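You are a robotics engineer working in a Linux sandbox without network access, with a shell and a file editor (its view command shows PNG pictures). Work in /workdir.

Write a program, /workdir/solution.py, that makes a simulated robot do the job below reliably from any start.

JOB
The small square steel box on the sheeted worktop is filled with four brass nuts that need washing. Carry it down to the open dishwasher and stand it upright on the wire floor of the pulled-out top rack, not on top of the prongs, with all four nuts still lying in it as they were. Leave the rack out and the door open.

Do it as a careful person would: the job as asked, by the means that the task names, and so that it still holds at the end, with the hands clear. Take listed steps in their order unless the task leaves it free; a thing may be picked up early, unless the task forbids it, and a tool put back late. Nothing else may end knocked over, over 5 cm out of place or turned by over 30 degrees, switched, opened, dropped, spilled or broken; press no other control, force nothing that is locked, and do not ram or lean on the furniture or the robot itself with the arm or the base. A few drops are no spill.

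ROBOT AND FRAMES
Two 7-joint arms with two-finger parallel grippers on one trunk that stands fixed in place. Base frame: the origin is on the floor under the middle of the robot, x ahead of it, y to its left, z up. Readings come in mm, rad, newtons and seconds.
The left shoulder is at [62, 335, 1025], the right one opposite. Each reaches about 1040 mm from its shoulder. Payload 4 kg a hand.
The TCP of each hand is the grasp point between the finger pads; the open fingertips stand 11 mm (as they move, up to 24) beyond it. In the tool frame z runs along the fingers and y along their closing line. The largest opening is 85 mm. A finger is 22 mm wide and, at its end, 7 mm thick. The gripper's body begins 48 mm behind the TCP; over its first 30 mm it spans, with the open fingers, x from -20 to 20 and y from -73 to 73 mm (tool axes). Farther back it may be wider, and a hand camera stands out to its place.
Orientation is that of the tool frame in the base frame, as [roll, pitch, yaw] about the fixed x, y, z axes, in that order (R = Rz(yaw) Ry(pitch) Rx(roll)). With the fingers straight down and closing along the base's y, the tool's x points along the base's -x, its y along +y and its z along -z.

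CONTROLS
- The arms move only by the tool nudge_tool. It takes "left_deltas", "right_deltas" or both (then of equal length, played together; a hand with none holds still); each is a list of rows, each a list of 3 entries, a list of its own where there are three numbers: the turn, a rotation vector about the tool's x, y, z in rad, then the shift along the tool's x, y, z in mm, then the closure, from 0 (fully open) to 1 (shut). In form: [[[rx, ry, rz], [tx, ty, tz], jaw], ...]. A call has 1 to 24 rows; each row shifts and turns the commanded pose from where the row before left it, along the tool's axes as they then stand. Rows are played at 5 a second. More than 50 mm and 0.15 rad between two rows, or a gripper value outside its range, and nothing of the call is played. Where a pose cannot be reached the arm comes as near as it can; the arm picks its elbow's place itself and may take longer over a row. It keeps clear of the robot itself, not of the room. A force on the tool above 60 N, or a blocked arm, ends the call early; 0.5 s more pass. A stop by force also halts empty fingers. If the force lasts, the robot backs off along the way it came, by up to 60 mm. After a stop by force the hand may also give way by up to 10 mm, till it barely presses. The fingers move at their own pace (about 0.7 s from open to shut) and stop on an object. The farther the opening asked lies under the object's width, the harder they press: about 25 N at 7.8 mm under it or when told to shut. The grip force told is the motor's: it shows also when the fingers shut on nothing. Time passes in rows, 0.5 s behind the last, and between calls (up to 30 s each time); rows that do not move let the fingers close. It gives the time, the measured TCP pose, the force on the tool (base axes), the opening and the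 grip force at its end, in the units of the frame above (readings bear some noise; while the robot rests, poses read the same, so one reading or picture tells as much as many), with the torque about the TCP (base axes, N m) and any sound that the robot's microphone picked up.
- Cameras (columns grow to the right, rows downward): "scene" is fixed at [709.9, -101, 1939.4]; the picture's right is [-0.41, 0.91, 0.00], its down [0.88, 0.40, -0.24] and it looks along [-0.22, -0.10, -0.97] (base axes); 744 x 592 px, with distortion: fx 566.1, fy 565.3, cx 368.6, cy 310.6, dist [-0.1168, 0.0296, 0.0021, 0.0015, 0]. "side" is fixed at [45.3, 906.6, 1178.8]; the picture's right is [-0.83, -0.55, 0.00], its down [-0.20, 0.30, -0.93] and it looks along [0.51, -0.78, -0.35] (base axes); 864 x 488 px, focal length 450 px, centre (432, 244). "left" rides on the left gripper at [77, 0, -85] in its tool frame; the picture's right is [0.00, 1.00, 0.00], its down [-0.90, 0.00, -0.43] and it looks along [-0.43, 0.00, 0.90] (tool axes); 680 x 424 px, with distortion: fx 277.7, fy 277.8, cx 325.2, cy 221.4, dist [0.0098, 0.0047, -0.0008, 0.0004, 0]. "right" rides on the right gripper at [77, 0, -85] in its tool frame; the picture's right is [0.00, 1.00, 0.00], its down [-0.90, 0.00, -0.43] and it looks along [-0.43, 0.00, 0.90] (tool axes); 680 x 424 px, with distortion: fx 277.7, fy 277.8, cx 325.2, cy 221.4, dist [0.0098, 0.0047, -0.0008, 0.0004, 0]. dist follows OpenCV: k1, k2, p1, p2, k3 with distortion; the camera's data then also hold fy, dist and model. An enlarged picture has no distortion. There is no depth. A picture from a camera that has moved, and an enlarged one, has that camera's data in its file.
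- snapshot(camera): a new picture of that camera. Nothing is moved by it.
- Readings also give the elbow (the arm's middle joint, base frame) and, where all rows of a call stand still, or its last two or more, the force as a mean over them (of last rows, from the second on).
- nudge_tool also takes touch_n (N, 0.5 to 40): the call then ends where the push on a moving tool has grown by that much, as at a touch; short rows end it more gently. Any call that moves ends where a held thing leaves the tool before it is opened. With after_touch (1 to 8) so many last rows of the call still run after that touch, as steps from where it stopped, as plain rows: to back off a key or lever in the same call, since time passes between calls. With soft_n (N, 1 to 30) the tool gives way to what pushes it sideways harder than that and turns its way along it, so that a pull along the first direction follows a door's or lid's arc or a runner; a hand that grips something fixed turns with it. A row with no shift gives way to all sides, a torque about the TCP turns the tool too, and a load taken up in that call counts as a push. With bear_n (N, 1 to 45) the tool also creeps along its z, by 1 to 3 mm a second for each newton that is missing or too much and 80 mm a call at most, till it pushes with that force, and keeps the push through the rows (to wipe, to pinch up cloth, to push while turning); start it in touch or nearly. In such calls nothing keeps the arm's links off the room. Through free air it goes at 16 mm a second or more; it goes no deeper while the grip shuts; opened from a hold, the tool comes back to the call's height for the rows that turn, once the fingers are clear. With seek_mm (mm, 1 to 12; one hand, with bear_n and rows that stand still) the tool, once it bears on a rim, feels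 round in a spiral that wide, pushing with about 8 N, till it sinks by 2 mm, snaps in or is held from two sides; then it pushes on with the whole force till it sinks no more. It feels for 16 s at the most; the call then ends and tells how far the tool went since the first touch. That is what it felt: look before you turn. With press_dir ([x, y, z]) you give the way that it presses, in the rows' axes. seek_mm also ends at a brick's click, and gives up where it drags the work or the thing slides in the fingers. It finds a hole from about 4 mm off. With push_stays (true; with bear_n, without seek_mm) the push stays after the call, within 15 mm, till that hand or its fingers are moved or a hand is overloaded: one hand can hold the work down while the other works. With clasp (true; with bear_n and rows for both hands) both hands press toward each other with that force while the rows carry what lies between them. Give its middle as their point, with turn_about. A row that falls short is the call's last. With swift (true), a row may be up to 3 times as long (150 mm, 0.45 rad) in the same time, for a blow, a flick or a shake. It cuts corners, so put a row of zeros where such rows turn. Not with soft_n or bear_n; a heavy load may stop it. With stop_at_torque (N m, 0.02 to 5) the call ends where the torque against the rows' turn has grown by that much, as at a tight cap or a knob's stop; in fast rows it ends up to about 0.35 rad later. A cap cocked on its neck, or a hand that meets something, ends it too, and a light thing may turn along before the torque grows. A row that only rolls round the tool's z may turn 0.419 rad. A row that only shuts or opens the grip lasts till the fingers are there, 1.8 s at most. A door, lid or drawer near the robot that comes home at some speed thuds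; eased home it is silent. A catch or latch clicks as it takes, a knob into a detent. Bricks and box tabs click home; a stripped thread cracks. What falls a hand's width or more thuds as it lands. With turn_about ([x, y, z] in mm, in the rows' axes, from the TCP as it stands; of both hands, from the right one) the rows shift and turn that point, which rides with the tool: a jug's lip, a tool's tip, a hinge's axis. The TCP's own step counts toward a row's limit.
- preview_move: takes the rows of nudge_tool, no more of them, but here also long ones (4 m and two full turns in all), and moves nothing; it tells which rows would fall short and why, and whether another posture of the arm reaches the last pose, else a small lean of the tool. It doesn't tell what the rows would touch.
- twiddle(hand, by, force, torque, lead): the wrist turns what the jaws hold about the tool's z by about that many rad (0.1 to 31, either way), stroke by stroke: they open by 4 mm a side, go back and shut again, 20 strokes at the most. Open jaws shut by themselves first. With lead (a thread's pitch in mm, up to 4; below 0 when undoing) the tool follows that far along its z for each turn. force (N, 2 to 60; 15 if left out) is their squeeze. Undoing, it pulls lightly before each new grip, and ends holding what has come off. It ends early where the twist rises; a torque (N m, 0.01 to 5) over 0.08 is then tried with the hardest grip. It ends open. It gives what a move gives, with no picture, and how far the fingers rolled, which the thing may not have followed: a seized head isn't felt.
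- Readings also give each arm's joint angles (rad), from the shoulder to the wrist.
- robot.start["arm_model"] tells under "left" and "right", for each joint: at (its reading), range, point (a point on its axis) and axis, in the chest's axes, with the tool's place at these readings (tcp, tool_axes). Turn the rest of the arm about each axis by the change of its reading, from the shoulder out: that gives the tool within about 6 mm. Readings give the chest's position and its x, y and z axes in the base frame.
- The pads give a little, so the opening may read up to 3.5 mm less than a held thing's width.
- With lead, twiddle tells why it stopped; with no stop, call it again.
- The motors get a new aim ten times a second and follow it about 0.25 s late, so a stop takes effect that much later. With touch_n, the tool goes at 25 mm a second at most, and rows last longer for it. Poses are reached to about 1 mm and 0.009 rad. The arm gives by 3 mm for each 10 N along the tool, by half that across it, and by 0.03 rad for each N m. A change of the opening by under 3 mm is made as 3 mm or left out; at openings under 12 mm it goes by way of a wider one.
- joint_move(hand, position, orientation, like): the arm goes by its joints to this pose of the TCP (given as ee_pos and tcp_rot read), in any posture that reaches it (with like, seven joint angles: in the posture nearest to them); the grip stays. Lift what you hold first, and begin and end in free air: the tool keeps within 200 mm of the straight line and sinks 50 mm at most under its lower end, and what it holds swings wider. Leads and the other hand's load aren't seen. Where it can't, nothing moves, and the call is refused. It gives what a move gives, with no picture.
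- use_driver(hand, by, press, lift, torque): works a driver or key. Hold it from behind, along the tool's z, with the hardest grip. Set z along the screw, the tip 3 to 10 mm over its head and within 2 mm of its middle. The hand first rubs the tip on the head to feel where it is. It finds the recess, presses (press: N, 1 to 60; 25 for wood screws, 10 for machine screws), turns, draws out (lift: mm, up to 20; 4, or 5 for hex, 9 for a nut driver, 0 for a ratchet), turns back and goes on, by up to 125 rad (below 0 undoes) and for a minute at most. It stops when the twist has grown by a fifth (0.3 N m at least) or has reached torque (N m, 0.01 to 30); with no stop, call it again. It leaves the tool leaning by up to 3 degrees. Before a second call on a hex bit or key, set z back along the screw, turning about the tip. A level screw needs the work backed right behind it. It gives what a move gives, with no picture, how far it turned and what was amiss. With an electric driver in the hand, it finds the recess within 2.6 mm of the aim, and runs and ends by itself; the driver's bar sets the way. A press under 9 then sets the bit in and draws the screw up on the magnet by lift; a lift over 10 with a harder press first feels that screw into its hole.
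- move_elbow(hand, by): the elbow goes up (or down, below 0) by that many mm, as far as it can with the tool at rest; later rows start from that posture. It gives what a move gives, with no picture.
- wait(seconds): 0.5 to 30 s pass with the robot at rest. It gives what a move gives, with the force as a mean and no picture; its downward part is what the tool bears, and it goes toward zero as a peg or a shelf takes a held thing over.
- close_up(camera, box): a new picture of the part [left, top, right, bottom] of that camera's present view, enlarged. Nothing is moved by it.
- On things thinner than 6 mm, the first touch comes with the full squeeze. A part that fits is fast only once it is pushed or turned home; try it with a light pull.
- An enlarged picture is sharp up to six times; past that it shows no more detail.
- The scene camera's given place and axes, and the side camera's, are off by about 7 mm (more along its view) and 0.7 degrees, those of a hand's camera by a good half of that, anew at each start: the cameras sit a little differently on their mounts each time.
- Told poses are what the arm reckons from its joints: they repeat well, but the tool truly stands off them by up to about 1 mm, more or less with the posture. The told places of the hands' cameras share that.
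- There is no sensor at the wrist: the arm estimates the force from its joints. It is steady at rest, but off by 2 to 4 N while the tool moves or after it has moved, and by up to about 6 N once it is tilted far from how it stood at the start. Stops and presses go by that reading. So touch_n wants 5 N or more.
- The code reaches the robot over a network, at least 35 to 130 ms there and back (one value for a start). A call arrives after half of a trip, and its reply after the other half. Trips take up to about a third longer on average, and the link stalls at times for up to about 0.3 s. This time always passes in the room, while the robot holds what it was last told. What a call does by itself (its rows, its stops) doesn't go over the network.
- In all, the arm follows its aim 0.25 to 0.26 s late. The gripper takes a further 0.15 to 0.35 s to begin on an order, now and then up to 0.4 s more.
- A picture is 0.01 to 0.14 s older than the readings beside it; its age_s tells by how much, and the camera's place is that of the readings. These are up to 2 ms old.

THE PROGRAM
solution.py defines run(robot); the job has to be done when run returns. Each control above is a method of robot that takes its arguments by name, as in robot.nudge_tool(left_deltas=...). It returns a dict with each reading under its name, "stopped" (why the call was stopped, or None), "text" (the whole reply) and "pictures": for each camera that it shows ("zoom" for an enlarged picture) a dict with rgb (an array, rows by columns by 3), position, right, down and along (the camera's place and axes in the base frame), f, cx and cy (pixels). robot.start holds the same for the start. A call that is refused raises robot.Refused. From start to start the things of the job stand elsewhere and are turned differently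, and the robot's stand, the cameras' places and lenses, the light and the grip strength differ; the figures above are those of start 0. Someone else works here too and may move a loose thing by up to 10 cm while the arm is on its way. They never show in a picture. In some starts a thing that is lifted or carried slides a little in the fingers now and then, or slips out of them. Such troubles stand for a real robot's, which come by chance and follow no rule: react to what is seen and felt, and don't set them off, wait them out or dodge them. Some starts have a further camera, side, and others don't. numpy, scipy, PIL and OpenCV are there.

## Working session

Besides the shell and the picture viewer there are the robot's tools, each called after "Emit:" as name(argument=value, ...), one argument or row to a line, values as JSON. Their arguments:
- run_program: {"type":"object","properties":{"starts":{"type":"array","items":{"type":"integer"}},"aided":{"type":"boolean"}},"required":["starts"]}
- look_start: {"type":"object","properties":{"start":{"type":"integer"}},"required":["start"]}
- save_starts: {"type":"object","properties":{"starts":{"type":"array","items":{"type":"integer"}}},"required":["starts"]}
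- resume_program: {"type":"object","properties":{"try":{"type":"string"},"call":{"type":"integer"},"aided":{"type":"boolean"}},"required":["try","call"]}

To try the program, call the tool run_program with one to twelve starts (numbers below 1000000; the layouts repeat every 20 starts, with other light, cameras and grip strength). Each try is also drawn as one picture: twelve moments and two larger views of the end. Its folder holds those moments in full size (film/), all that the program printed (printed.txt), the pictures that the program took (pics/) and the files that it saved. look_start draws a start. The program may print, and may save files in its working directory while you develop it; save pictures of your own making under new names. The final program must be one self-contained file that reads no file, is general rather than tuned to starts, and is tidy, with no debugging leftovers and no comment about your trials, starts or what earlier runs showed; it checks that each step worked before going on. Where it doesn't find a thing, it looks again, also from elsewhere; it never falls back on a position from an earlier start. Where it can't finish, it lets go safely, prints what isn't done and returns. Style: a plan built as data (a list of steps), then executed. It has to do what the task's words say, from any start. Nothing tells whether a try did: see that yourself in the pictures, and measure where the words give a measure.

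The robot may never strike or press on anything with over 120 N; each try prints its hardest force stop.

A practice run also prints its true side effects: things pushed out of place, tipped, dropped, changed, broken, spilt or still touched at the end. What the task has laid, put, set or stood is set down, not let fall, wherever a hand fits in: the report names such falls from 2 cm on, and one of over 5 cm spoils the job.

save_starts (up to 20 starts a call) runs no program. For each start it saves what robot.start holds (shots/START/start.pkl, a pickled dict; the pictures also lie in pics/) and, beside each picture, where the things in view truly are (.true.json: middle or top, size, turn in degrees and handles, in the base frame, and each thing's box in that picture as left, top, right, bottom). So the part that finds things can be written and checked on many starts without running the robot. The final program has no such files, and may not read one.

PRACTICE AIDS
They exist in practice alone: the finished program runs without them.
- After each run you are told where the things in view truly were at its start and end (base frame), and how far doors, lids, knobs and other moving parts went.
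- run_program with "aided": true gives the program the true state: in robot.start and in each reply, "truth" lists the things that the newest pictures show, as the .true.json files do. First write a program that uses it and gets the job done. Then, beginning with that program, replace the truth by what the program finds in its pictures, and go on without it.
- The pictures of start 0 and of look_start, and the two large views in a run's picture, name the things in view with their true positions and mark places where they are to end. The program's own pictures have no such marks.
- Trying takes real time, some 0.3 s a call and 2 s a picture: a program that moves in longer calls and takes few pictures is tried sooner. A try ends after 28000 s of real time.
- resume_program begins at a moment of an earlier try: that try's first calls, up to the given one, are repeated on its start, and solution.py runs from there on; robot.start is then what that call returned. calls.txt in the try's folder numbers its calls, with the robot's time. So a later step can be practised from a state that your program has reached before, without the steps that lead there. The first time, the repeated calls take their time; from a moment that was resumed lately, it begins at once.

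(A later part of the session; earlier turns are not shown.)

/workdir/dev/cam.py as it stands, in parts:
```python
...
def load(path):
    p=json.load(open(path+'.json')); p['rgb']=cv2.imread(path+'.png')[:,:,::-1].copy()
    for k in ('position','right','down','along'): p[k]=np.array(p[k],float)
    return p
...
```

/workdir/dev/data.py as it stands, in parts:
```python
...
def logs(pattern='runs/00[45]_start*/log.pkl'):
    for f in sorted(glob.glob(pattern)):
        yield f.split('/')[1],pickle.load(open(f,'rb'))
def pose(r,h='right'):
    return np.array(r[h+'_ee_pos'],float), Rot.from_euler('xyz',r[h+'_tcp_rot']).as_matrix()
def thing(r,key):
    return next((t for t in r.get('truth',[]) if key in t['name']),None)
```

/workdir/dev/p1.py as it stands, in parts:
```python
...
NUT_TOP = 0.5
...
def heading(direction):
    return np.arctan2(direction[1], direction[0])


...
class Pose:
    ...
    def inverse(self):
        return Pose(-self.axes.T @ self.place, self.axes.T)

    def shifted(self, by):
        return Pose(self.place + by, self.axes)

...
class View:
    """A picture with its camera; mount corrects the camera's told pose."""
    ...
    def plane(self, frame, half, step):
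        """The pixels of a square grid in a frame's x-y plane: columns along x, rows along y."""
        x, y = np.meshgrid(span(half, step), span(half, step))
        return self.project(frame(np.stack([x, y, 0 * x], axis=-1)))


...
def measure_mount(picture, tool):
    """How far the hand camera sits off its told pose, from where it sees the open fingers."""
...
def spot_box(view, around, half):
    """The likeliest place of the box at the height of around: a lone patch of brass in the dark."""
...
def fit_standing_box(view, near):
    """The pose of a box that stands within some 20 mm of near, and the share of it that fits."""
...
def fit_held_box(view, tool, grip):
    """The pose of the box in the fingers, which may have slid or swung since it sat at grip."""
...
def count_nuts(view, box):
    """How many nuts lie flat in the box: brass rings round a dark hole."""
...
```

```bash
cd /workdir && cat dev/aided2.py && cat dev/data.py && cat dev/t_spot.py && cat dev/cam.py
```

```text
import numpy as np, pickle
from scipy.spatial.transform import Rotation as Rot

def pose(r,h):
    return np.array(r[h+'_ee_pos'],float), Rot.from_euler('xyz',r[h+'_tcp_rot']).as_matrix()
def down(yaw_deg,pitch=0):
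    return (Rot.from_euler('z',yaw_deg,degrees=True)*Rot.from_euler('x',np.pi)*Rot.from_euler('y',pitch,degrees=True)).as_matrix()
def rows(p0,R0,p1,R1,jaw,step=40,turn=0.12):
    rv=Rot.from_matrix(R0.T@R1).as_rotvec()
    n=max(2,int(np.ceil(1.35*max(np.linalg.norm(p1-p0)/step,np.linalg.norm(rv)/turn))))
    w=np.minimum(1,np.minimum(np.arange(n)+1,n-np.arange(n))/(0.25*n+1)); w=w/w.sum()
    out=[];R=R0
    for k in w:
        out.append([(rv*k).tolist(),(R.T@(p1-p0)*k).tolist(),jaw])
        R=R@Rot.from_rotvec(rv*k).as_matrix()
    return out
class Lost(Exception): pass
def run(robot):
    st={'r':robot.start}
    log=[]
    def rec(tag,r):
        st['r']=r
        log.append((tag,r))
        if r['stopped']: print(tag,'t',r['time_s'],r['stopped'][:70],r['right_ee_pos'],r['right_opening'])
        return r
    def go(tag,p,R,jaw=0,step=40,**kw):
        p0,R0=pose(st['r'],'right')
        rs=rows(p0,R0,np.array(p,float),R,jaw,step)
        for i in range(0,len(rs),24):
            r=rec(tag,robot.nudge_tool(right_deltas=rs[i:i+24],**kw))
            if r['stopped'] or (jaw and r['right_opening']<64): raise Lost()
        p2,R2=pose(r,'right')
        if np.linalg.norm(p2-p)>4: print(tag,'ERR',np.round(p2-p,1),np.round(Rot.from_matrix(R.T@R2).as_rotvec(),3))
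    def snap(tag,c='right'):
        r=robot.snapshot(camera=c); log.append((tag,dict(st['r'],**r)))
        t={t['name']:t for t in r['truth']}.get('steel back box')
        if t and tag.startswith('held'):
            p,R=pose(st['r'],'right'); print(tag,st['r']['time_s'],np.round(R.T@(t['centre']-p)),t['tilt'],end='; ')
        return t
    T={t['name']:t for t in robot.start['truth']}
    b=np.array(T['steel back box']['centre']); k=np.array(T['top dishwasher rack floor']['top'])
    u=np.array([1,1,0])/2**.5; v=np.array([-1,1,0])/2**.5; z=np.array([0,0,1.])
    rec('park',robot.joint_move(hand='left',position=[300,600,1150],orientation=[np.pi,0,-np.pi/2],like=[-0.85,0.15,0,1.45,0,1.55,2.3]))
    snap('left_park','left')
    q=k-159*u+100*v
    w=k-215*u+85*v; w[2]=970
    rec('via',robot.joint_move(hand='right',position=[350,-120,1090],orientation=[np.pi,0,-np.pi/2],like=[0.6,0.15,0,1.55,0,1.45,-2.2]))
    snap('ready')
    go('w',w+30*z,down(315))
    snap('rack_high'); t=snap('scene2','scene')
    go('rack1',q+335*z,down(315)); snap('rack1')
    go('rack2',q+160*z,down(315)); snap('rack2')
    go('w',w+40*z,down(290))
    try:
      for attempt in range(4):
        try:
            for j in range(4):
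                yaw=(t['yaw']-215)%90+215
                go('box1',b+110*z,down(yaw)); t=snap('box1')
                d=np.array(t['centre'])-b; b=b+d
                if np.linalg.norm(d)>2: print('MOVED at box1',d,t['yaw'],st['r']['time_s']); continue
                go('box2',b+55*z,down(yaw)); t=snap('box2')
                d=np.array(t['centre'])-b; b=b+d
                if np.linalg.norm(d)>2: print('MOVED at box2',d,t['yaw'],st['r']['time_s']); continue
                break
            g=b+3.5*z
            go('grasp',g,down(yaw),step=14); snap('box3')
            rec('close',robot.nudge_tool(right_deltas=[[[0,0,0],[0,0,0],1]]*2)); print('closed',st['r']['time_s'],st['r']['right_opening'],st['r']['right_gripper_force'],end='; ')
            go('lift',g+38*z,down(yaw),1,step=18); snap('held1')
            go('carry',w,down(315),1,step=42); snap('held2')
            go('carry2',q+120*z,down(315),1,step=42); t=snap('held3')
            off=st['r']['right_ee_pos'][2]-t['centre'][2]+17.5
            go('lower',q+(off+10)*z,down(315),1,step=25); snap('held4')
            rec('touch',robot.nudge_tool(right_deltas=[[[0,0,0],[0,0,1.5],1]]*14,touch_n=6)); snap('held5')
            break
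        except Lost:
            p,R=pose(st['r'],'right')
            t=snap('lost'); print('LOST',t)
            go('rise',p+70*z,R); t=snap('lost2') or snap('lost3','scene')
            if t is None or t['tilt']>10 or t['centre'][2]<800: return
            b=np.array(t['centre'])
      rec('open',robot.nudge_tool(right_deltas=[[[0,0,0],[0,0,0],0]]*2)); snap('free0')
      p=pose(st['r'],'right')[0]
      go('up',p+110*z,down(315),0,step=25); snap('free1')
      go('up',q+300*z,down(315),0); snap('free2')
    finally:
      pickle.dump([('start',robot.start)]+log,open('log.pkl','wb'))
import pickle,glob,numpy as np
from scipy.spatial.transform import Rotation as Rot
def logs(pattern='runs/00[45]_start*/log.pkl'):
    for f in sorted(glob.glob(pattern)):
        yield f.split('/')[1],pickle.load(open(f,'rb'))
def pose(r,h='right'):
    return np.array(r[h+'_ee_pos'],float), Rot.from_euler('xyz',r[h+'_tcp_rot']).as_matrix()
def thing(r,key):
    return next((t for t in r.get('truth',[]) if key in t['name']),None)
import sys,time; sys.path.insert(0,'dev')
from p1 import *; from data import *
np.set_printoptions(suppress=True,precision=2,linewidth=200)
S=[(f'shot{s}',pickle.load(open(f'shots/{s}/start.pkl','rb')),np.array(__import__('json').load(open(f'shots/{s}/pics/000_scene.true.json'))['things'][0]['centre'])) for s in range(20)]
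for n,L in logs():
    for tag,r in L:
        if tag in ('start','ready','scene2','left_park','lost2') : S.append((n+tag,r,np.array(thing(r,'steel')['centre'])))
for n,r,b in S:
    o=[]
    for c,p in r['pictures'].items():
        t=time.time(); q,sc=spot_box(View(p),np.array([500,-100,930.]),600)
        e=np.linalg.norm(q-b); o.append(f"{c} {sc:.2f} {e:4.0f}{'*' if e>40 else ' '}")
    print(n.ljust(22),' | '.join(o))
print(time.time()-t)
import numpy as np, cv2, json
def load(path):
    p=json.load(open(path+'.json')); p['rgb']=cv2.imread(path+'.png')[:,:,::-1].copy()
    for k in ('position','right','down','along'): p[k]=np.array(p[k],float)
    return p
def project(p,X):
    d=np.asarray(X,float)-p['position']
    z=d@p['along']; x=d@p['right']/z; y=d@p['down']/z
    k=p.get('dist')
    if k is not None:
        r2=x*x+y*y; g=1+k[0]*r2+k[1]*r2**2+k[4]*r2**3
        x,y=x*g+2*k[2]*x*y+k[3]*(r2+2*x*x), y*g+k[2]*(r2+2*y*y)+2*k[3]*x*y
    return np.stack([p['f']*x+p['cx'],p.get('fy',p['f'])*y+p['cy']],-1)
def rect(p,c,a,b,ra,rb,s):
    A,B=np.meshgrid(np.arange(ra[0],ra[1],s),np.arange(rb[0],rb[1],s))
    X=c+A[...,None]*a+B[...,None]*b
    m=project(p,X).astype(np.float32)
    return cv2.remap(p['rgb'],m[...,0],m[...,1],cv2.INTER_CUBIC)
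```

View /workdir/start0/pics/000_scene.png

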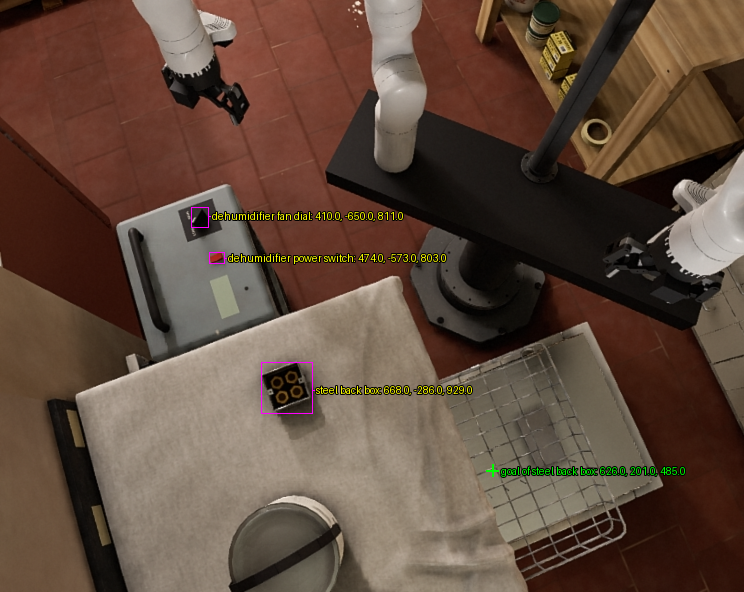

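```bash
cd /workdir && ls runs/005_start21 runs/005_start21/pics | head -60 && cat > dev/mont.py <<'E'
import sys; sys.path.insert(0,'dev')
import cv2,numpy as np
from data import *
def mont(ims,cols,path,scale=1.0):
    ims=[cv2.resize(i,None,fx=scale,fy=scale,interpolation=cv2.INTER_AREA if scale<1 else cv2.INTER_CUBIC) if scale!=1 else i for i in ims]
    h=max(i.shape[0] for i in ims); w=max(i.shape[1] for i in ims)
    rows=(len(ims)+cols-1)//cols
    o=np.zeros((rows*h,cols*w,3),np.uint8)
    for k,i in enumerate(ims):
        if i.ndim==2: i=np.dstack([i]*3)
        o[k//cols*h:k//cols*h+i.shape[0],k%cols*w:k%cols*w+i.shape[1]]=i
    cv2.imwrite(path,o[:,:,::-1])
def lab(i,t):
    i=np.ascontiguousarray(i.copy()); cv2.putText(i,t,(4,16),0,0.55,(255,0,255),2); return i
if __name__=='__main__':
    L=pickle.load(open(f'runs/{sys.argv[1]}/log.pkl','rb'))
    ims=[lab(p['rgb'],t+' '+c) for t,r in L for c,p in r['pictures'].items() if c in('right','left')]
    mont(ims,4,'pics/m.png',0.7)
E
python dev/mont.py 005_start21
```

```text
runs/005_start21:
calls.txt
film
film.png
log.pkl
pics
printed.txt
solution.py

runs/005_start21/pics:
000_left.json
000_left.png
000_right.json
000_right.png
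000_scene.json
000_scene.png
000_side.json
000_side.png
002_left.json
002_left.png
005_right.json
005_right.png
007_right.json
007_right.png
008_scene.json
008_scene.png
010_right.json
010_right.png
012_right.json
012_right.png
016_right.json
016_right.png
018_right.json
018_right.png
021_right.json
021_right.png
024_right.json
024_right.png
027_right.json
027_right.png
029_right.json
029_right.png
031_right.json
031_right.png
034_right.json
034_right.png
036_right.json
036_right.png
038_right.json
038_right.png
041_right.json
041_right.png
```

View /workdir/pics/m.png

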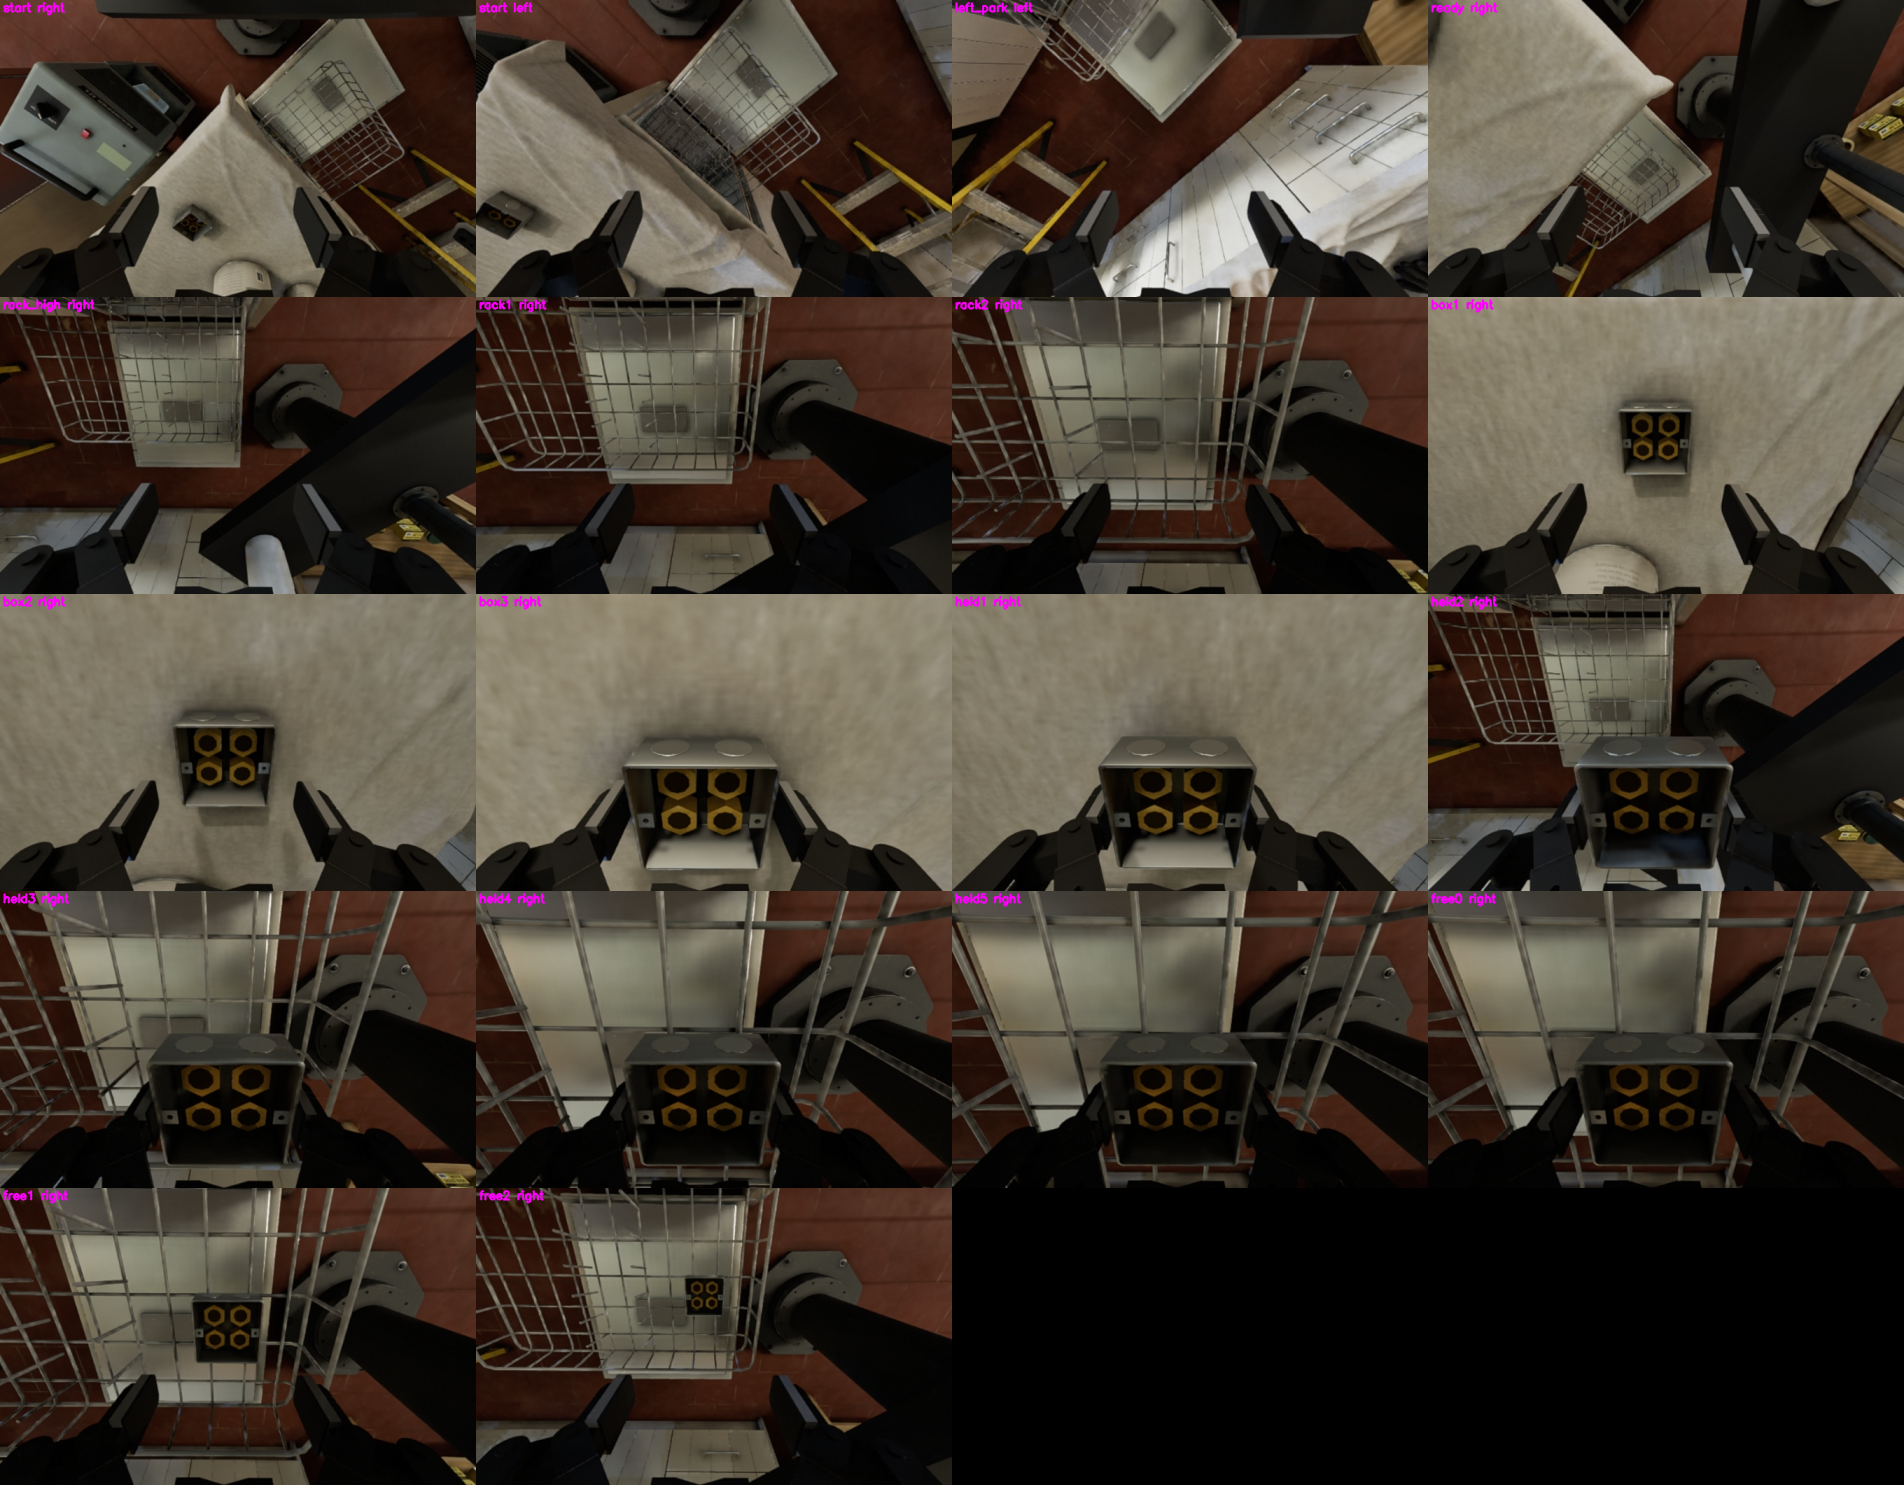

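```bash
cd /workdir && cat > dev/t_box.py <<'E'
import sys,time; sys.path.insert(0,'dev')
from p1 import *; from data import *
np.set_printoptions(suppress=True,precision=2,linewidth=200)
rng=np.random.default_rng(0)
M={}
for n,L in logs():
    P=[(t,r) for t,r in L if 'right' in r['pictures']]
    print(n)
    mount=None
    for t,r in P:
        if t in('box1','box2','lost2'):
            tool=Pose(*pose(r)); t0=time.time()
            m,sh=measure_mount(r['pictures']['right'],tool); t1=time.time()
            if mount is None: mount=m; M[n]=m
            th=thing(r,'steel'); b=np.array(th['centre'])
            v=View(r['pictures']['right'],mount)
            q,sc=spot_box(v,b+[30,-40,0],150); t2=time.time()
            box,s2=fit_standing_box(v,q); t3=time.time()
            print(f'  {t} mount',m[:3],np.degrees(m[3:]),f'{sh:.2f} | spot',(q-b)[:2],f'{sc:.2f} | fit',box.place-b,f"yaw {(np.degrees(heading(box.axes[:,0]))-th['yaw']+45)%90-45:.1f} tilt {np.degrees(box.tilt):.1f}/{th['tilt']} {s2:.2f}",count_nuts(v,box),f'{t1-t0:.1f} {t2-t1:.1f} {t3-t2:.1f}')
pickle.dump(M,open('dev/mounts2.pkl','wb'))
E
python dev/t_box.py
```

```text
004_start0
  box1 mount [-1.9   1.03  2.88] [0.18 0.   0.01] 1.00 | spot [2.5 0. ] 0.59 | fit [-0.19 -0.66  2.24] yaw 0.1 tilt 1.5/0 1.00 [0.92 0.82 0.66 0.56 0.52] 0.2 0.0 0.3
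  box2 mount [-1.88  1.11  2.79] [ 0.19 -0.   -0.  ] 1.00 | spot [2.5 0. ] 0.59 | fit [-0.14 -1.05  2.04] yaw 0.1 tilt 0.2/0 1.00 [0.94 0.82 0.73 0.5  0.48] 0.1 0.0 0.4
004_start10
  box1 mount [-0.91  1.53 -7.28] [ 0.05 -0.02  0.04] 1.00 | spot [0. 0.] 0.57 | fit [-1.34 -1.1   1.83] yaw 0.4 tilt 1.4/0 1.00 [0.96 0.92 0.65 0.57 0.49] 0.2 0.0 0.4
  box2 mount [-1.17  1.71 -7.11] [ 0.05 -0.    0.02] 1.00 | spot [0. 0.] 0.59 | fit [-1.39 -1.26  1.47] yaw 0.2 tilt 1.7/0 1.00 [0.9  0.74 0.58 0.51 0.5 ] 0.2 0.0 0.4
004_start19
  box1 mount [-3.91 -1.39  2.2 ] [ 0.09 -0.02  0.13] 1.00 | spot [0. 0.] 0.59 | fit [-0.53 -0.94  1.87] yaw 0.5 tilt 1.0/0 1.00 [0.95 0.66 0.62 0.52 0.47] 0.2 0.0 0.4
  box2 mount [-4.14 -1.6   1.6 ] [ 0.04 -0.07  0.1 ] 1.00 | spot [2.5 0. ] 0.57 | fit [-0.38 -1.1   1.38] yaw 0.1 tilt 1.2/0 1.00 [0.98 0.7  0.54 0.53 0.5 ] 0.2 0.0 0.4
004_start3
  box1 mount [-1.4   2.25  3.84] [ 0.13  0.18 -0.04] 1.00 | spot [0. 0.] 0.62 | fit [-0.6  -0.51  1.68] yaw 0.1 tilt 1.2/0 1.00 [0.72 0.65 0.62 0.56 0.53] 0.2 0.0 0.4
  box2 mount [-1.14  2.3   4.56] [ 0.15  0.16 -0.02] 1.00 | spot [2.5 0. ] 0.60 | fit [-1.08 -1.03  2.09] yaw -0.1 tilt 1.5/0 1.00 [0.77 0.59 0.54 0.53 0.48] 0.2 0.0 0.4
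005_start21
  box1 mount [ 1.17  2.36 -1.51] [ 0.02 -0.03 -0.3 ] 1.00 | spot [0. 0.] 0.58 | fit [-0.59 -0.88  1.51] yaw -0.0 tilt 1.7/0 1.00 [1.   0.99 0.72 0.55 0.49] 0.2 0.0 0.4
  box2 mount [ 0.65  2.79 -1.75] [ 0.04 -0.02 -0.32] 1.00 | spot [0. 0.] 0.53 | fit [-1.03 -0.81  0.91] yaw -0.1 tilt 0.8/0 1.00 [1.   1.   0.82 0.78 0.74] 0.2 0.0 0.4
005_start22
  box1 mount [ 1.13  3.57 -0.84] [-0.07 -0.03 -0.03] 1.00 | spot [0. 0.] 0.55 | fit [-1.58 -1.03  2.33] yaw -0.0 tilt 2.5/0 1.00 [0.99 0.99 0.67 0.52 0.49] 0.2 0.0 0.4
  box2 mount [ 1.34  3.71 -0.72] [-0.04 -0.07 -0.18] 1.00 | spot [0.  2.5] 0.56 | fit [-1.04 -0.54  1.79] yaw 0.1 tilt 1.3/0 1.00 [0.97 0.95 0.73 0.53 0.47] 0.2 0.0 0.5
005_start24
  box1 mount [2.29 4.15 6.12] [-0.01 -0.06 -0.26] 1.00 | spot [0. 0.] 0.51 | fit [-0.39 -1.97  1.4 ] yaw -0.1 tilt 1.1/0 1.00 [1.   0.96 0.59 0.56 0.51] 0.2 0.0 0.4
  box2 mount [2.17 4.03 5.48] [ 0.01 -0.09 -0.27] 1.00 | spot [0. 0.] 0.50 | fit [-0.5  -1.7   0.48] yaw -0.2 tilt 1.7/0 1.00 [0.99 0.95 0.75 0.72 0.64] 0.2 0.0 0.3
005_start25
  box1 mount [4.87 4.74 2.51] [ 0.09  0.1  -0.04] 1.00 | spot [0. 0.] 0.60 | fit [-0.33 -0.49  1.46] yaw 0.0 tilt 1.8/0 1.00 [0.85 0.58 0.57 0.46 0.46] 0.1 0.0 0.3
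  box2 mount [4.61 4.61 2.82] [0.09 0.14 0.  ] 1.00 | spot [2.5 0. ] 0.62 | fit [-0.7  -0.22  1.37] yaw 0.1 tilt 0.7/0 1.00 [0.66 0.54 0.53 0.49 0.43] 0.1 0.0 0.3
005_start26
  box1 mount [1.63 0.58 5.99] [-0.02  0.11  0.11] 1.00 | spot [ 7.5 -5. ] 0.60 | fit [ 0.26 -2.36  1.12] yaw -0.2 tilt 1.0/0 1.00 [0.76 0.54 0.53 0.51 0.47] 0.1 0.0 0.3
  box2 mount [1.48 0.69 6.37] [-0.03  0.14  0.14] 1.00 | spot [ 5.  -2.5] 0.59 | fit [-0.39 -2.46  1.08] yaw -0.4 tilt 1.7/0 1.00 [0.75 0.55 0.53 0.49 0.45] 0.1 0.0 0.3
005_start27
  box1 mount [ 1.33  4.33 -3.92] [0.05 0.25 0.2 ] 1.00 | spot [0.  2.5] 0.63 | fit [-0.62  0.47  2.98] yaw 0.2 tilt 1.1/0 1.00 [1.   0.69 0.69 0.56 0.55] 0.1 0.0 0.3
  box2 mount [ 1.37  4.13 -3.47] [0.07 0.19 0.17] 1.00 | spot [2.5 2.5] 0.63 | fit [-0.94  0.43  2.7 ] yaw -0.1 tilt 1.0/0 1.00 [0.99 0.76 0.66 0.58 0.55] 0.1 0.0 0.3
  lost2 mount [ 0.92  4.4  -3.29] [0.06 0.21 0.17] 0.98 | spot [-7.5  2.5] 0.44 | fit [-0.42  1.28  1.9 ] yaw -0.6 tilt 3.7/3 1.00 [1.   0.99 0.94 0.84 0.71] 0.1 0.0 0.3
  box1 mount [ 1.32  4.23 -3.82] [0.09 0.18 0.04] 0.98 | spot [-7.5  2.5] 0.54 | fit [-0.74  0.64  1.82] yaw -0.2 tilt 2.7/3 1.00 [1.   1.   0.86 0.59 0.54] 0.1 0.0 0.3
  box2 mount [ 1.36  4.16 -3.85] [0.09 0.23 0.21] 1.00 | spot [-7.5  2.5] 0.47 | fit [-0.73  0.01  2.  ] yaw -0.4 tilt 2.6/3 1.00 [1.   0.99 0.85 0.83 0.62] 0.1 0.0 0.3
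  lost2 mount [ 1.05  4.   -4.16] [0.03 0.23 0.1 ] 0.97 | spot [-7.5  2.5] 0.52 | fit [0.09 0.87 1.61] yaw 0.4 tilt 2.0/4 1.00 [1.   1.   0.9  0.74 0.61] 0.1 0.0 0.3
  box1 mount [ 0.85  3.83 -3.64] [0.03 0.22 0.13] 1.00 | spot [-7.5  2.5] 0.52 | fit [-0.    0.96  2.12] yaw 0.6 tilt 2.3/4 1.00 [1.   1.   0.88 0.74 0.54] 0.1 0.0 0.3
  box2 mount [ 1.12  4.16 -3.83] [0.02 0.21 0.13] 1.00 | spot [-7.5  2.5] 0.45 | fit [0.11 0.5  2.14] yaw 0.4 tilt 3.0/4 1.00 [1.   0.95 0.86 0.82 0.7 ] 0.1 0.0 0.3
005_start28
  box1 mount [ 0.74 -5.88 -1.99] [ 0.07 -0.06 -0.07] 1.00 | spot [0.  2.5] 0.64 | fit [-1.06 -0.65  1.34] yaw 0.2 tilt 1.2/0 1.00 [0.76 0.66 0.53 0.49 0.46] 0.1 0.0 0.3
  box2 mount [ 0.37 -5.48 -2.35] [ 0.07 -0.01 -0.09] 1.00 | spot [0.  2.5] 0.59 | fit [-1.18 -0.78  1.17] yaw -0.1 tilt 1.4/0 1.00 [1.   0.8  0.65 0.55 0.49] 0.1 0.0 0.3
005_start29
  box1 mount [ 1.52 -1.8  -2.91] [ 0.1  -0.19 -0.19] 1.00 | spot [-2.5  7.5] 0.60 | fit [-0.34  0.56  1.93] yaw 0.3 tilt 1.5/0 1.00 [0.74 0.55 0.53 0.49 0.47] 0.1 0.0 0.3
  box2 mount [ 1.67 -2.47 -2.58] [ 0.11 -0.21 -0.3 ] 1.00 | spot [ 7.5 -2.5] 0.56 | fit [0.1  0.54 1.58] yaw 0.1 tilt 1.0/0 1.00 [0.8  0.51 0.5  0.5  0.46] 0.1 0.0 0.3
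```

```bash
cd /workdir && cat > dev/t_held.py <<'E'
import sys,time; sys.path.insert(0,'dev')
from p1 import *; from data import *; from mont import *
np.set_printoptions(suppress=True,precision=1,linewidth=200)
M=pickle.load(open('dev/mounts2.pkl','rb'))
ims=[]
def rectify(v,box):
    px=v.plane(box.shifted(NUT_TOP*box.axes[:,2]),45,0.5).astype(np.float32)
    return cv2.remap(v.picture['rgb'],px[...,0],px[...,1],cv2.INTER_CUBIC)
for n,L in logs():
    P=[(t,r) for t,r in L if 'right' in r['pictures']]
    print(n); mount=M[n]
    for t,r in P:
        if t in('start','ready'):continue
        v=View(r['pictures']['right'],mount); tool=Pose(*pose(r)); th=thing(r,'steel')
        if th is None: continue
        b=np.array(th['centre'])
        if t in('box2','box3'):
            box,s=fit_standing_box(v,b); grip=tool.inverse()*box
            if t=='box3': print('  box3',box.place-b,s,grip.place)
            else: ims.append(lab(rectify(v,box),n[4:]))
        if t.startswith('held'):
            t0=time.time(); box,s=fit_held_box(v,tool,grip)
            print(f'  {t} err',box.place-b,f"tilt {np.degrees(box.tilt):.1f}/{th['tilt']} share {s:.2f}",(tool.inverse()*box).place,f'{time.time()-t0:.1f}')
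        if t in('free1','free2'):
            q,sc=spot_box(v,b+[30,-40,0],150); box,s=fit_standing_box(v,q)
            print(f'  {t} spot',q-b,f'{sc:.2f} err',box.place-b,f"tilt {np.degrees(box.tilt):.1f}/{th['tilt']} share {s:.2f}")
            ims.append(lab(rectify(v,box),t))
mont(ims,9,'pics/m.png')
E
python dev/t_held.py
```

```text
004_start0
  box3 [-0.4 -1.   1.7] 0.8522727272727273 [ 0.6 -0.4  3. ]
  held0 err [-0.8 -1.7  2. ] tilt 1.9/0 share 0.76 [ 1.4 -0.5  3.2] 0.5
  held1 err [-1.9 -1.9  1.2] tilt 1.5/0 share 0.77 [1.6 0.5 8.3] 0.4
  held2 err [-0.2 -0.7  0.8] tilt 0.8/0 share 0.94 [-0.6  0.6 12. ] 0.5
  held3 err [-0.1 -0.6  0.7] tilt 0.5/1 share 0.98 [-0.7  0.5 18.3] 0.4
  held4 err [ 0.1 -0.4  1.7] tilt 1.0/0 share 1.00 [-0.6  0.3 17.9] 0.3
  held5 err [-0.3  0.3  0.7] tilt 1.1/0 share 1.00 [-0.7  0.3 17.9] 0.3
  free1 spot [0. 0. 0.] 0.57 err [ 0.1 -0.   1.9] tilt 0.7/0 share 1.00
  free2 spot [-2.5  7.5  0. ] 0.63 err [-0.7  0.6  1.5] tilt 0.9/0 share 1.00
004_start10
  box3 [-1.5 -1.4  1.5] 0.8295454545454546 [ 2.7 -0.4  3.3]
  held0 err [-1.5 -1.4  1.3] tilt 1.2/0 share 0.82 [ 2.6 -0.1  4.2] 0.3
  held1 err [-0.6 -0.6  0.6] tilt 1.4/0 share 0.90 [ 2.1 -0.5  3.6] 0.3
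  held2 err [-41.1  49.5  47. ] tilt 11.1/1 share 0.24 [10.5 -0.5 -2.1] 0.3
  held3 err [-47.6 101.5  -9.9] tilt 13.9/1 share 0.33 [-2.7 -1.2 15.6] 0.3
  held4 err [-50.8  93.4   1.2] tilt 13.2/1 share 0.35 [9.2 0.5 4.2] 0.3
  held5 err [-50.7  94.8  -0.6] tilt 13.9/1 share 0.35 [7.5 0.5 6. ] 0.3
  free1 spot [-2.5  2.5  0. ] 0.49 err [-0.5 -1.3  1.8] tilt 1.1/1 share 0.57
  free2 spot [-120. -190.    0.] 0.00 err [-145. -215.   -9.] tilt 0.0/1 share 0.00
004_start19
  box3 [-0.  -1.   0.8] 0.8181818181818182 [ 0.5 -0.9  3.5]
  held0 err [-0.2 -0.7  0.7] tilt 1.0/0 share 0.81 [ 0.3 -0.3  3.8] 0.2
  held1 err [ 0.2 -0.2 -0.1] tilt 1.8/0 share 0.88 [0.2 0.1 3.6] 0.2
  held2 err [ 0.6 -0.4  0.8] tilt 2.1/0 share 0.92 [ 1.  -0.5  3.4] 0.2
  held3 err [0.4 0.  0.8] tilt 0.6/0 share 1.00 [ 0.5 -0.4  3.4] 0.2
  held4 err [ 0.7 -0.1  0.3] tilt 0.6/0 share 0.99 [ 0.6 -0.2  3.7] 0.2
  held5 err [ 1.  -0.7  0.7] tilt 0.6/0 share 0.99 [ 0.9 -0.5  3.8] 0.2
  free1 spot [0. 0. 0.] 0.50 err [ 1.  -0.3  1.6] tilt 1.8/0 share 1.00
  free2 spot [0. 0. 0.] 0.58 err [0.1 0.3 0.2] tilt 0.5/0 share 1.00
004_start3
  box3 [-0.9 -0.5  1.2] 0.8181818181818182 [1.3 0.8 4.3]
  held0 err [-0.5 -1.1  1.3] tilt 1.2/0 share 0.84 [ 1.5 -0.   4.6] 0.2
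  held1 err [-0.5 -0.2  1.1] tilt 1.0/1 share 0.88 [1.  0.1 4.7] 0.2
  held2 err [-0.4  0.1  0.1] tilt 1.9/0 share 0.93 [ 0.9  0.1 12.1] 0.2
  held3 err [ 1.4 -0.5  0.7] tilt 0.7/0 share 1.00 [ 1.6 -0.  11.4] 0.2
  held4 err [ 0.5 -1.5  0.7] tilt 0.9/0 share 1.00 [ 1.9  0.  11.6] 0.2
  held5 err [ 0.9 -0.9  0.9] tilt 0.9/0 share 1.00 [ 1.9  0.1 11.5] 0.2
  free1 spot [0. 0. 0.] 0.61 err [ 0.8 -0.1  2.1] tilt 0.8/0 share 1.00
  free2 spot [-2.5  7.5  0. ] 0.63 err [ 0.5 -0.4  0.5] tilt 1.3/0 share 1.00
005_start21
  box3 [-0.7 -0.3  0.8] 0.8181818181818182 [-0.2  0.3  2.9]
  held1 err [-0.7  0.2 -0.6] tilt 0.7/1 share 0.80 [-0.1  0.5  3.9] 0.2
  held2 err [-1.2 -0.2 -0. ] tilt 2.1/0 share 0.97 [-2.1  1.   3.3] 0.2
  held3 err [-0.8  0.3 -0.5] tilt 1.1/0 share 1.00 [-1.4  0.8  3.9] 0.2
  held4 err [-0.3 -0.5  0.1] tilt 1.1/0 share 0.95 [-1.2  0.5  3.5] 0.2
  held5 err [-1.1 -0.2  0.5] tilt 1.1/0 share 0.95 [-1.5  0.6  3.6] 0.2
  free1 spot [-2.5  0.   0. ] 0.51 err [-0.5 -0.3  1.3] tilt 0.6/0 share 1.00
  free2 spot [0. 0. 0.] 0.62 err [-0.8 -0.3 -0.4] tilt 0.5/0 share 1.00
005_start22
  box3 [-0.7 -0.5  1.1] 0.8181818181818182 [0.7 0.7 2. ]
  held1 err [-1.  -1.4  0.8] tilt 2.6/0 share 0.77 [ 1.7 -0.5  2.7] 0.2
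  held2 err [-0.4 -0.6  0.1] tilt 0.4/0 share 0.95 [-0.4  0.4  3.5] 0.2
  held3 err [-0.  -0.9  0.3] tilt 0.6/0 share 0.97 [0.3 0.7 7.2] 0.2
  held4 err [ 0.2 -0.7  0.3] tilt 0.4/0 share 0.98 [0.1 0.9 6.8] 0.2
  held5 err [ 0.2 -0.6 -0. ] tilt 0.5/0 share 0.97 [0.1 0.7 6.9] 0.3
  free1 spot [0. 0. 0.] 0.46 err [ 0.  -1.1  2.7] tilt 1.4/0 share 1.00
  free2 spot [ 0.  -2.5  0. ] 0.54 err [ 0.1 -1.5  1.6] tilt 0.9/0 share 1.00
005_start24
  box3 [-0.3 -1.6  0.3] 0.8181818181818182 [ 1.9 -0.4  3.5]
  held1 err [-0.4 -1.8  0.8] tilt 0.6/0 share 0.82 [1.7 0.2 2.7] 0.2
  held2 err [ 0.7 -0.7 -0.9] tilt 1.6/0 share 0.91 [0.6 0.8 7.8] 0.2
  held3 err [ 0.2 -1.3 -0. ] tilt 1.2/1 share 1.00 [ 0.7  0.5 12.6] 0.2
  held4 err [ 0.9 -1.5 -0.6] tilt 1.2/1 share 0.98 [ 0.6  0.4 12.5] 0.2
  held5 err [ 0.3 -1.5 -0.5] tilt 1.0/1 share 0.99 [ 0.5  0.4 12.6] 0.2
  free1 spot [ 0.  -2.5  0. ] 0.42 err [ 1.5 -2.1  1.4] tilt 0.8/0 share 1.00
  free2 spot [ 0.  -2.5  0. ] 0.47 err [ 1.7 -2.6  1. ] tilt 0.4/0 share 1.00
005_start25
  box3 [-0.5 -0.3  1.2] 0.8068181818181818 [1.5 0.6 1.8]
  held1 err [-0.3  0.3  0.9] tilt 0.4/0 share 0.78 [1.1 0.2 3. ] 0.2
  held2 err [ 0.2 -0.2 -0.2] tilt 1.5/0 share 0.91 [ 1.  -0.1  8.4] 0.2
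  held3 err [-0.4 -0.5 -0.2] tilt 1.1/0 share 0.95 [1.  0.1 8.8] 0.2
  held4 err [ 0.3 -0.2  0.6] tilt 0.8/1 share 0.98 [1.6 0.1 8.3] 0.2
  held5 err [ 0.4 -1.  -0.2] tilt 0.9/1 share 1.00 [ 1.3 -0.2  8.7] 0.2
  free1 spot [0. 0. 0.] 0.60 err [ 0.4 -0.3  1.3] tilt 0.9/0 share 1.00
  free2 spot [2.5 2.5 0. ] 0.64 err [-0.3 -0.1  0.8] tilt 0.7/0 share 1.00
005_start26
  box3 [-0.  -2.1  0.9] 0.8181818181818182 [ 0.6 -1.8  2.7]
  held1 err [-0.7 -2.   0.4] tilt 1.2/1 share 0.82 [ 0.7 -0.1  3. ] 0.2
  held2 err [ 0.3  0.  -1. ] tilt 2.1/0 share 0.85 [-1.3 -0.4  8.9] 0.2
  held3 err [ 0.6 -1.1  0.2] tilt 0.6/0 share 0.99 [-0.1  0.2  7.9] 0.2
  held4 err [ 1.2 -1.4 -0.1] tilt 0.4/0 share 0.97 [0.2 0.4 8.2] 0.2
  held5 err [ 1.4 -1.4  0.3] tilt 0.2/0 share 0.98 [0.2 0.2 8.6] 0.2
  free1 spot [2.5 0.  0. ] 0.60 err [ 2.2 -1.5  1.8] tilt 1.3/0 share 1.00
  free2 spot [-2.5  5.   0. ] 0.64 err [ 1.7 -1.3 -4. ] tilt 0.4/0 share 1.00
005_start27
  box3 [-0.7  0.5  2.3] 0.8181818181818182 [0.4 0.5 1.1]
  held1 err [-0.2  0.1  2.3] tilt 1.7/0 share 0.85 [0.4 0.  2.3] 0.2
  box3 [-0.8 -0.7  2.6] 0.8522727272727273 [0.4 0.8 0.8]
  box3 [ 0.2 -0.2  2.8] 0.7727272727272727 [-0.6 -0.4  0.3]
  held1 err [-0.3  0.1  2.3] tilt 5.3/4 share 0.97 [-1.3 -0.2  1.3] 0.2
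  held2 err [-0.8  1.1  1.3] tilt 5.5/4 share 0.92 [-3.2  0.2  2.5] 0.3
  held3 err [-0.4  1.7  1.5] tilt 4.6/3 share 0.99 [-2.6  0.3  2.5] 0.3
  held4 err [0.2 2.  2. ] tilt 3.9/3 share 0.98 [-2.  -0.1  1.3] 0.2
  held5 err [0.1 1.1 1.6] tilt 2.8/2 share 1.00 [-2.1  0.2  2. ] 0.2
  free1 spot [-5. -5.  0.] 0.52 err [0.1 2.1 2.9] tilt 0.9/0 share 1.00
  free2 spot [-5. -5.  0.] 0.62 err [-1.2  2.4 -0.1] tilt 1.4/0 share 1.00
005_start28
  box3 [-1.1 -0.7  1. ] 0.8181818181818182 [1.9 0.  2.2]
  held1 err [-0.8 -0.8  0.1] tilt 0.3/0 share 0.83 [ 1.  -0.1  3.5] 0.2
  held2 err [ 0.5 -0.1  0.4] tilt 1.4/0 share 0.93 [ 1.1 -0.   3.5] 0.2
  held3 err [ 0.7 -0.2  0.3] tilt 0.6/0 share 1.00 [ 1.4 -0.5  2.9] 0.2
  held4 err [ 1.6  0.1 -0.2] tilt 0.6/0 share 0.99 [ 1.8 -0.4  3.5] 0.2
  held5 err [ 0.6 -0.6  0.7] tilt 0.4/0 share 1.00 [ 1.6 -0.1  3.5] 0.2
  free1 spot [0. 0. 0.] 0.58 err [ 0.4 -0.2  1.6] tilt 1.4/0 share 1.00
  free2 spot [0. 0. 0.] 0.64 err [-0.3 -0.3 -2.8] tilt 1.0/0 share 1.00
005_start29
  box3 [0.2 0.4 1.1] 0.8181818181818182 [-0.5 -0.1  2. ]
  held1 err [-0.   0.9  1.1] tilt 1.7/0 share 0.90 [-1.3  0.2  1.8] 0.2
  held2 err [0.4 0.6 0.5] tilt 1.6/0 share 0.97 [-0.2 -0.7  6.6] 0.2
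  held3 err [0.9 0.3 1. ] tilt 0.9/1 share 1.00 [ 0.1 -0.9 10.3] 0.2
  held4 err [ 0.6 -0.5  2. ] tilt 1.0/1 share 1.00 [-0.1 -0.6 13.3] 0.2
  held5 err [0.  0.1 0.9] tilt 0.9/1 share 1.00 [-0.5 -0.8 14.2] 0.2
  free1 spot [-2.5  7.5  0. ] 0.63 err [-0.2  1.1  1.7] tilt 0.4/0 share 1.00
  free2 spot [-10.    7.5   0. ] 0.63 err [-1.3  1.2  0.7] tilt 0.3/0 share 1.00
```

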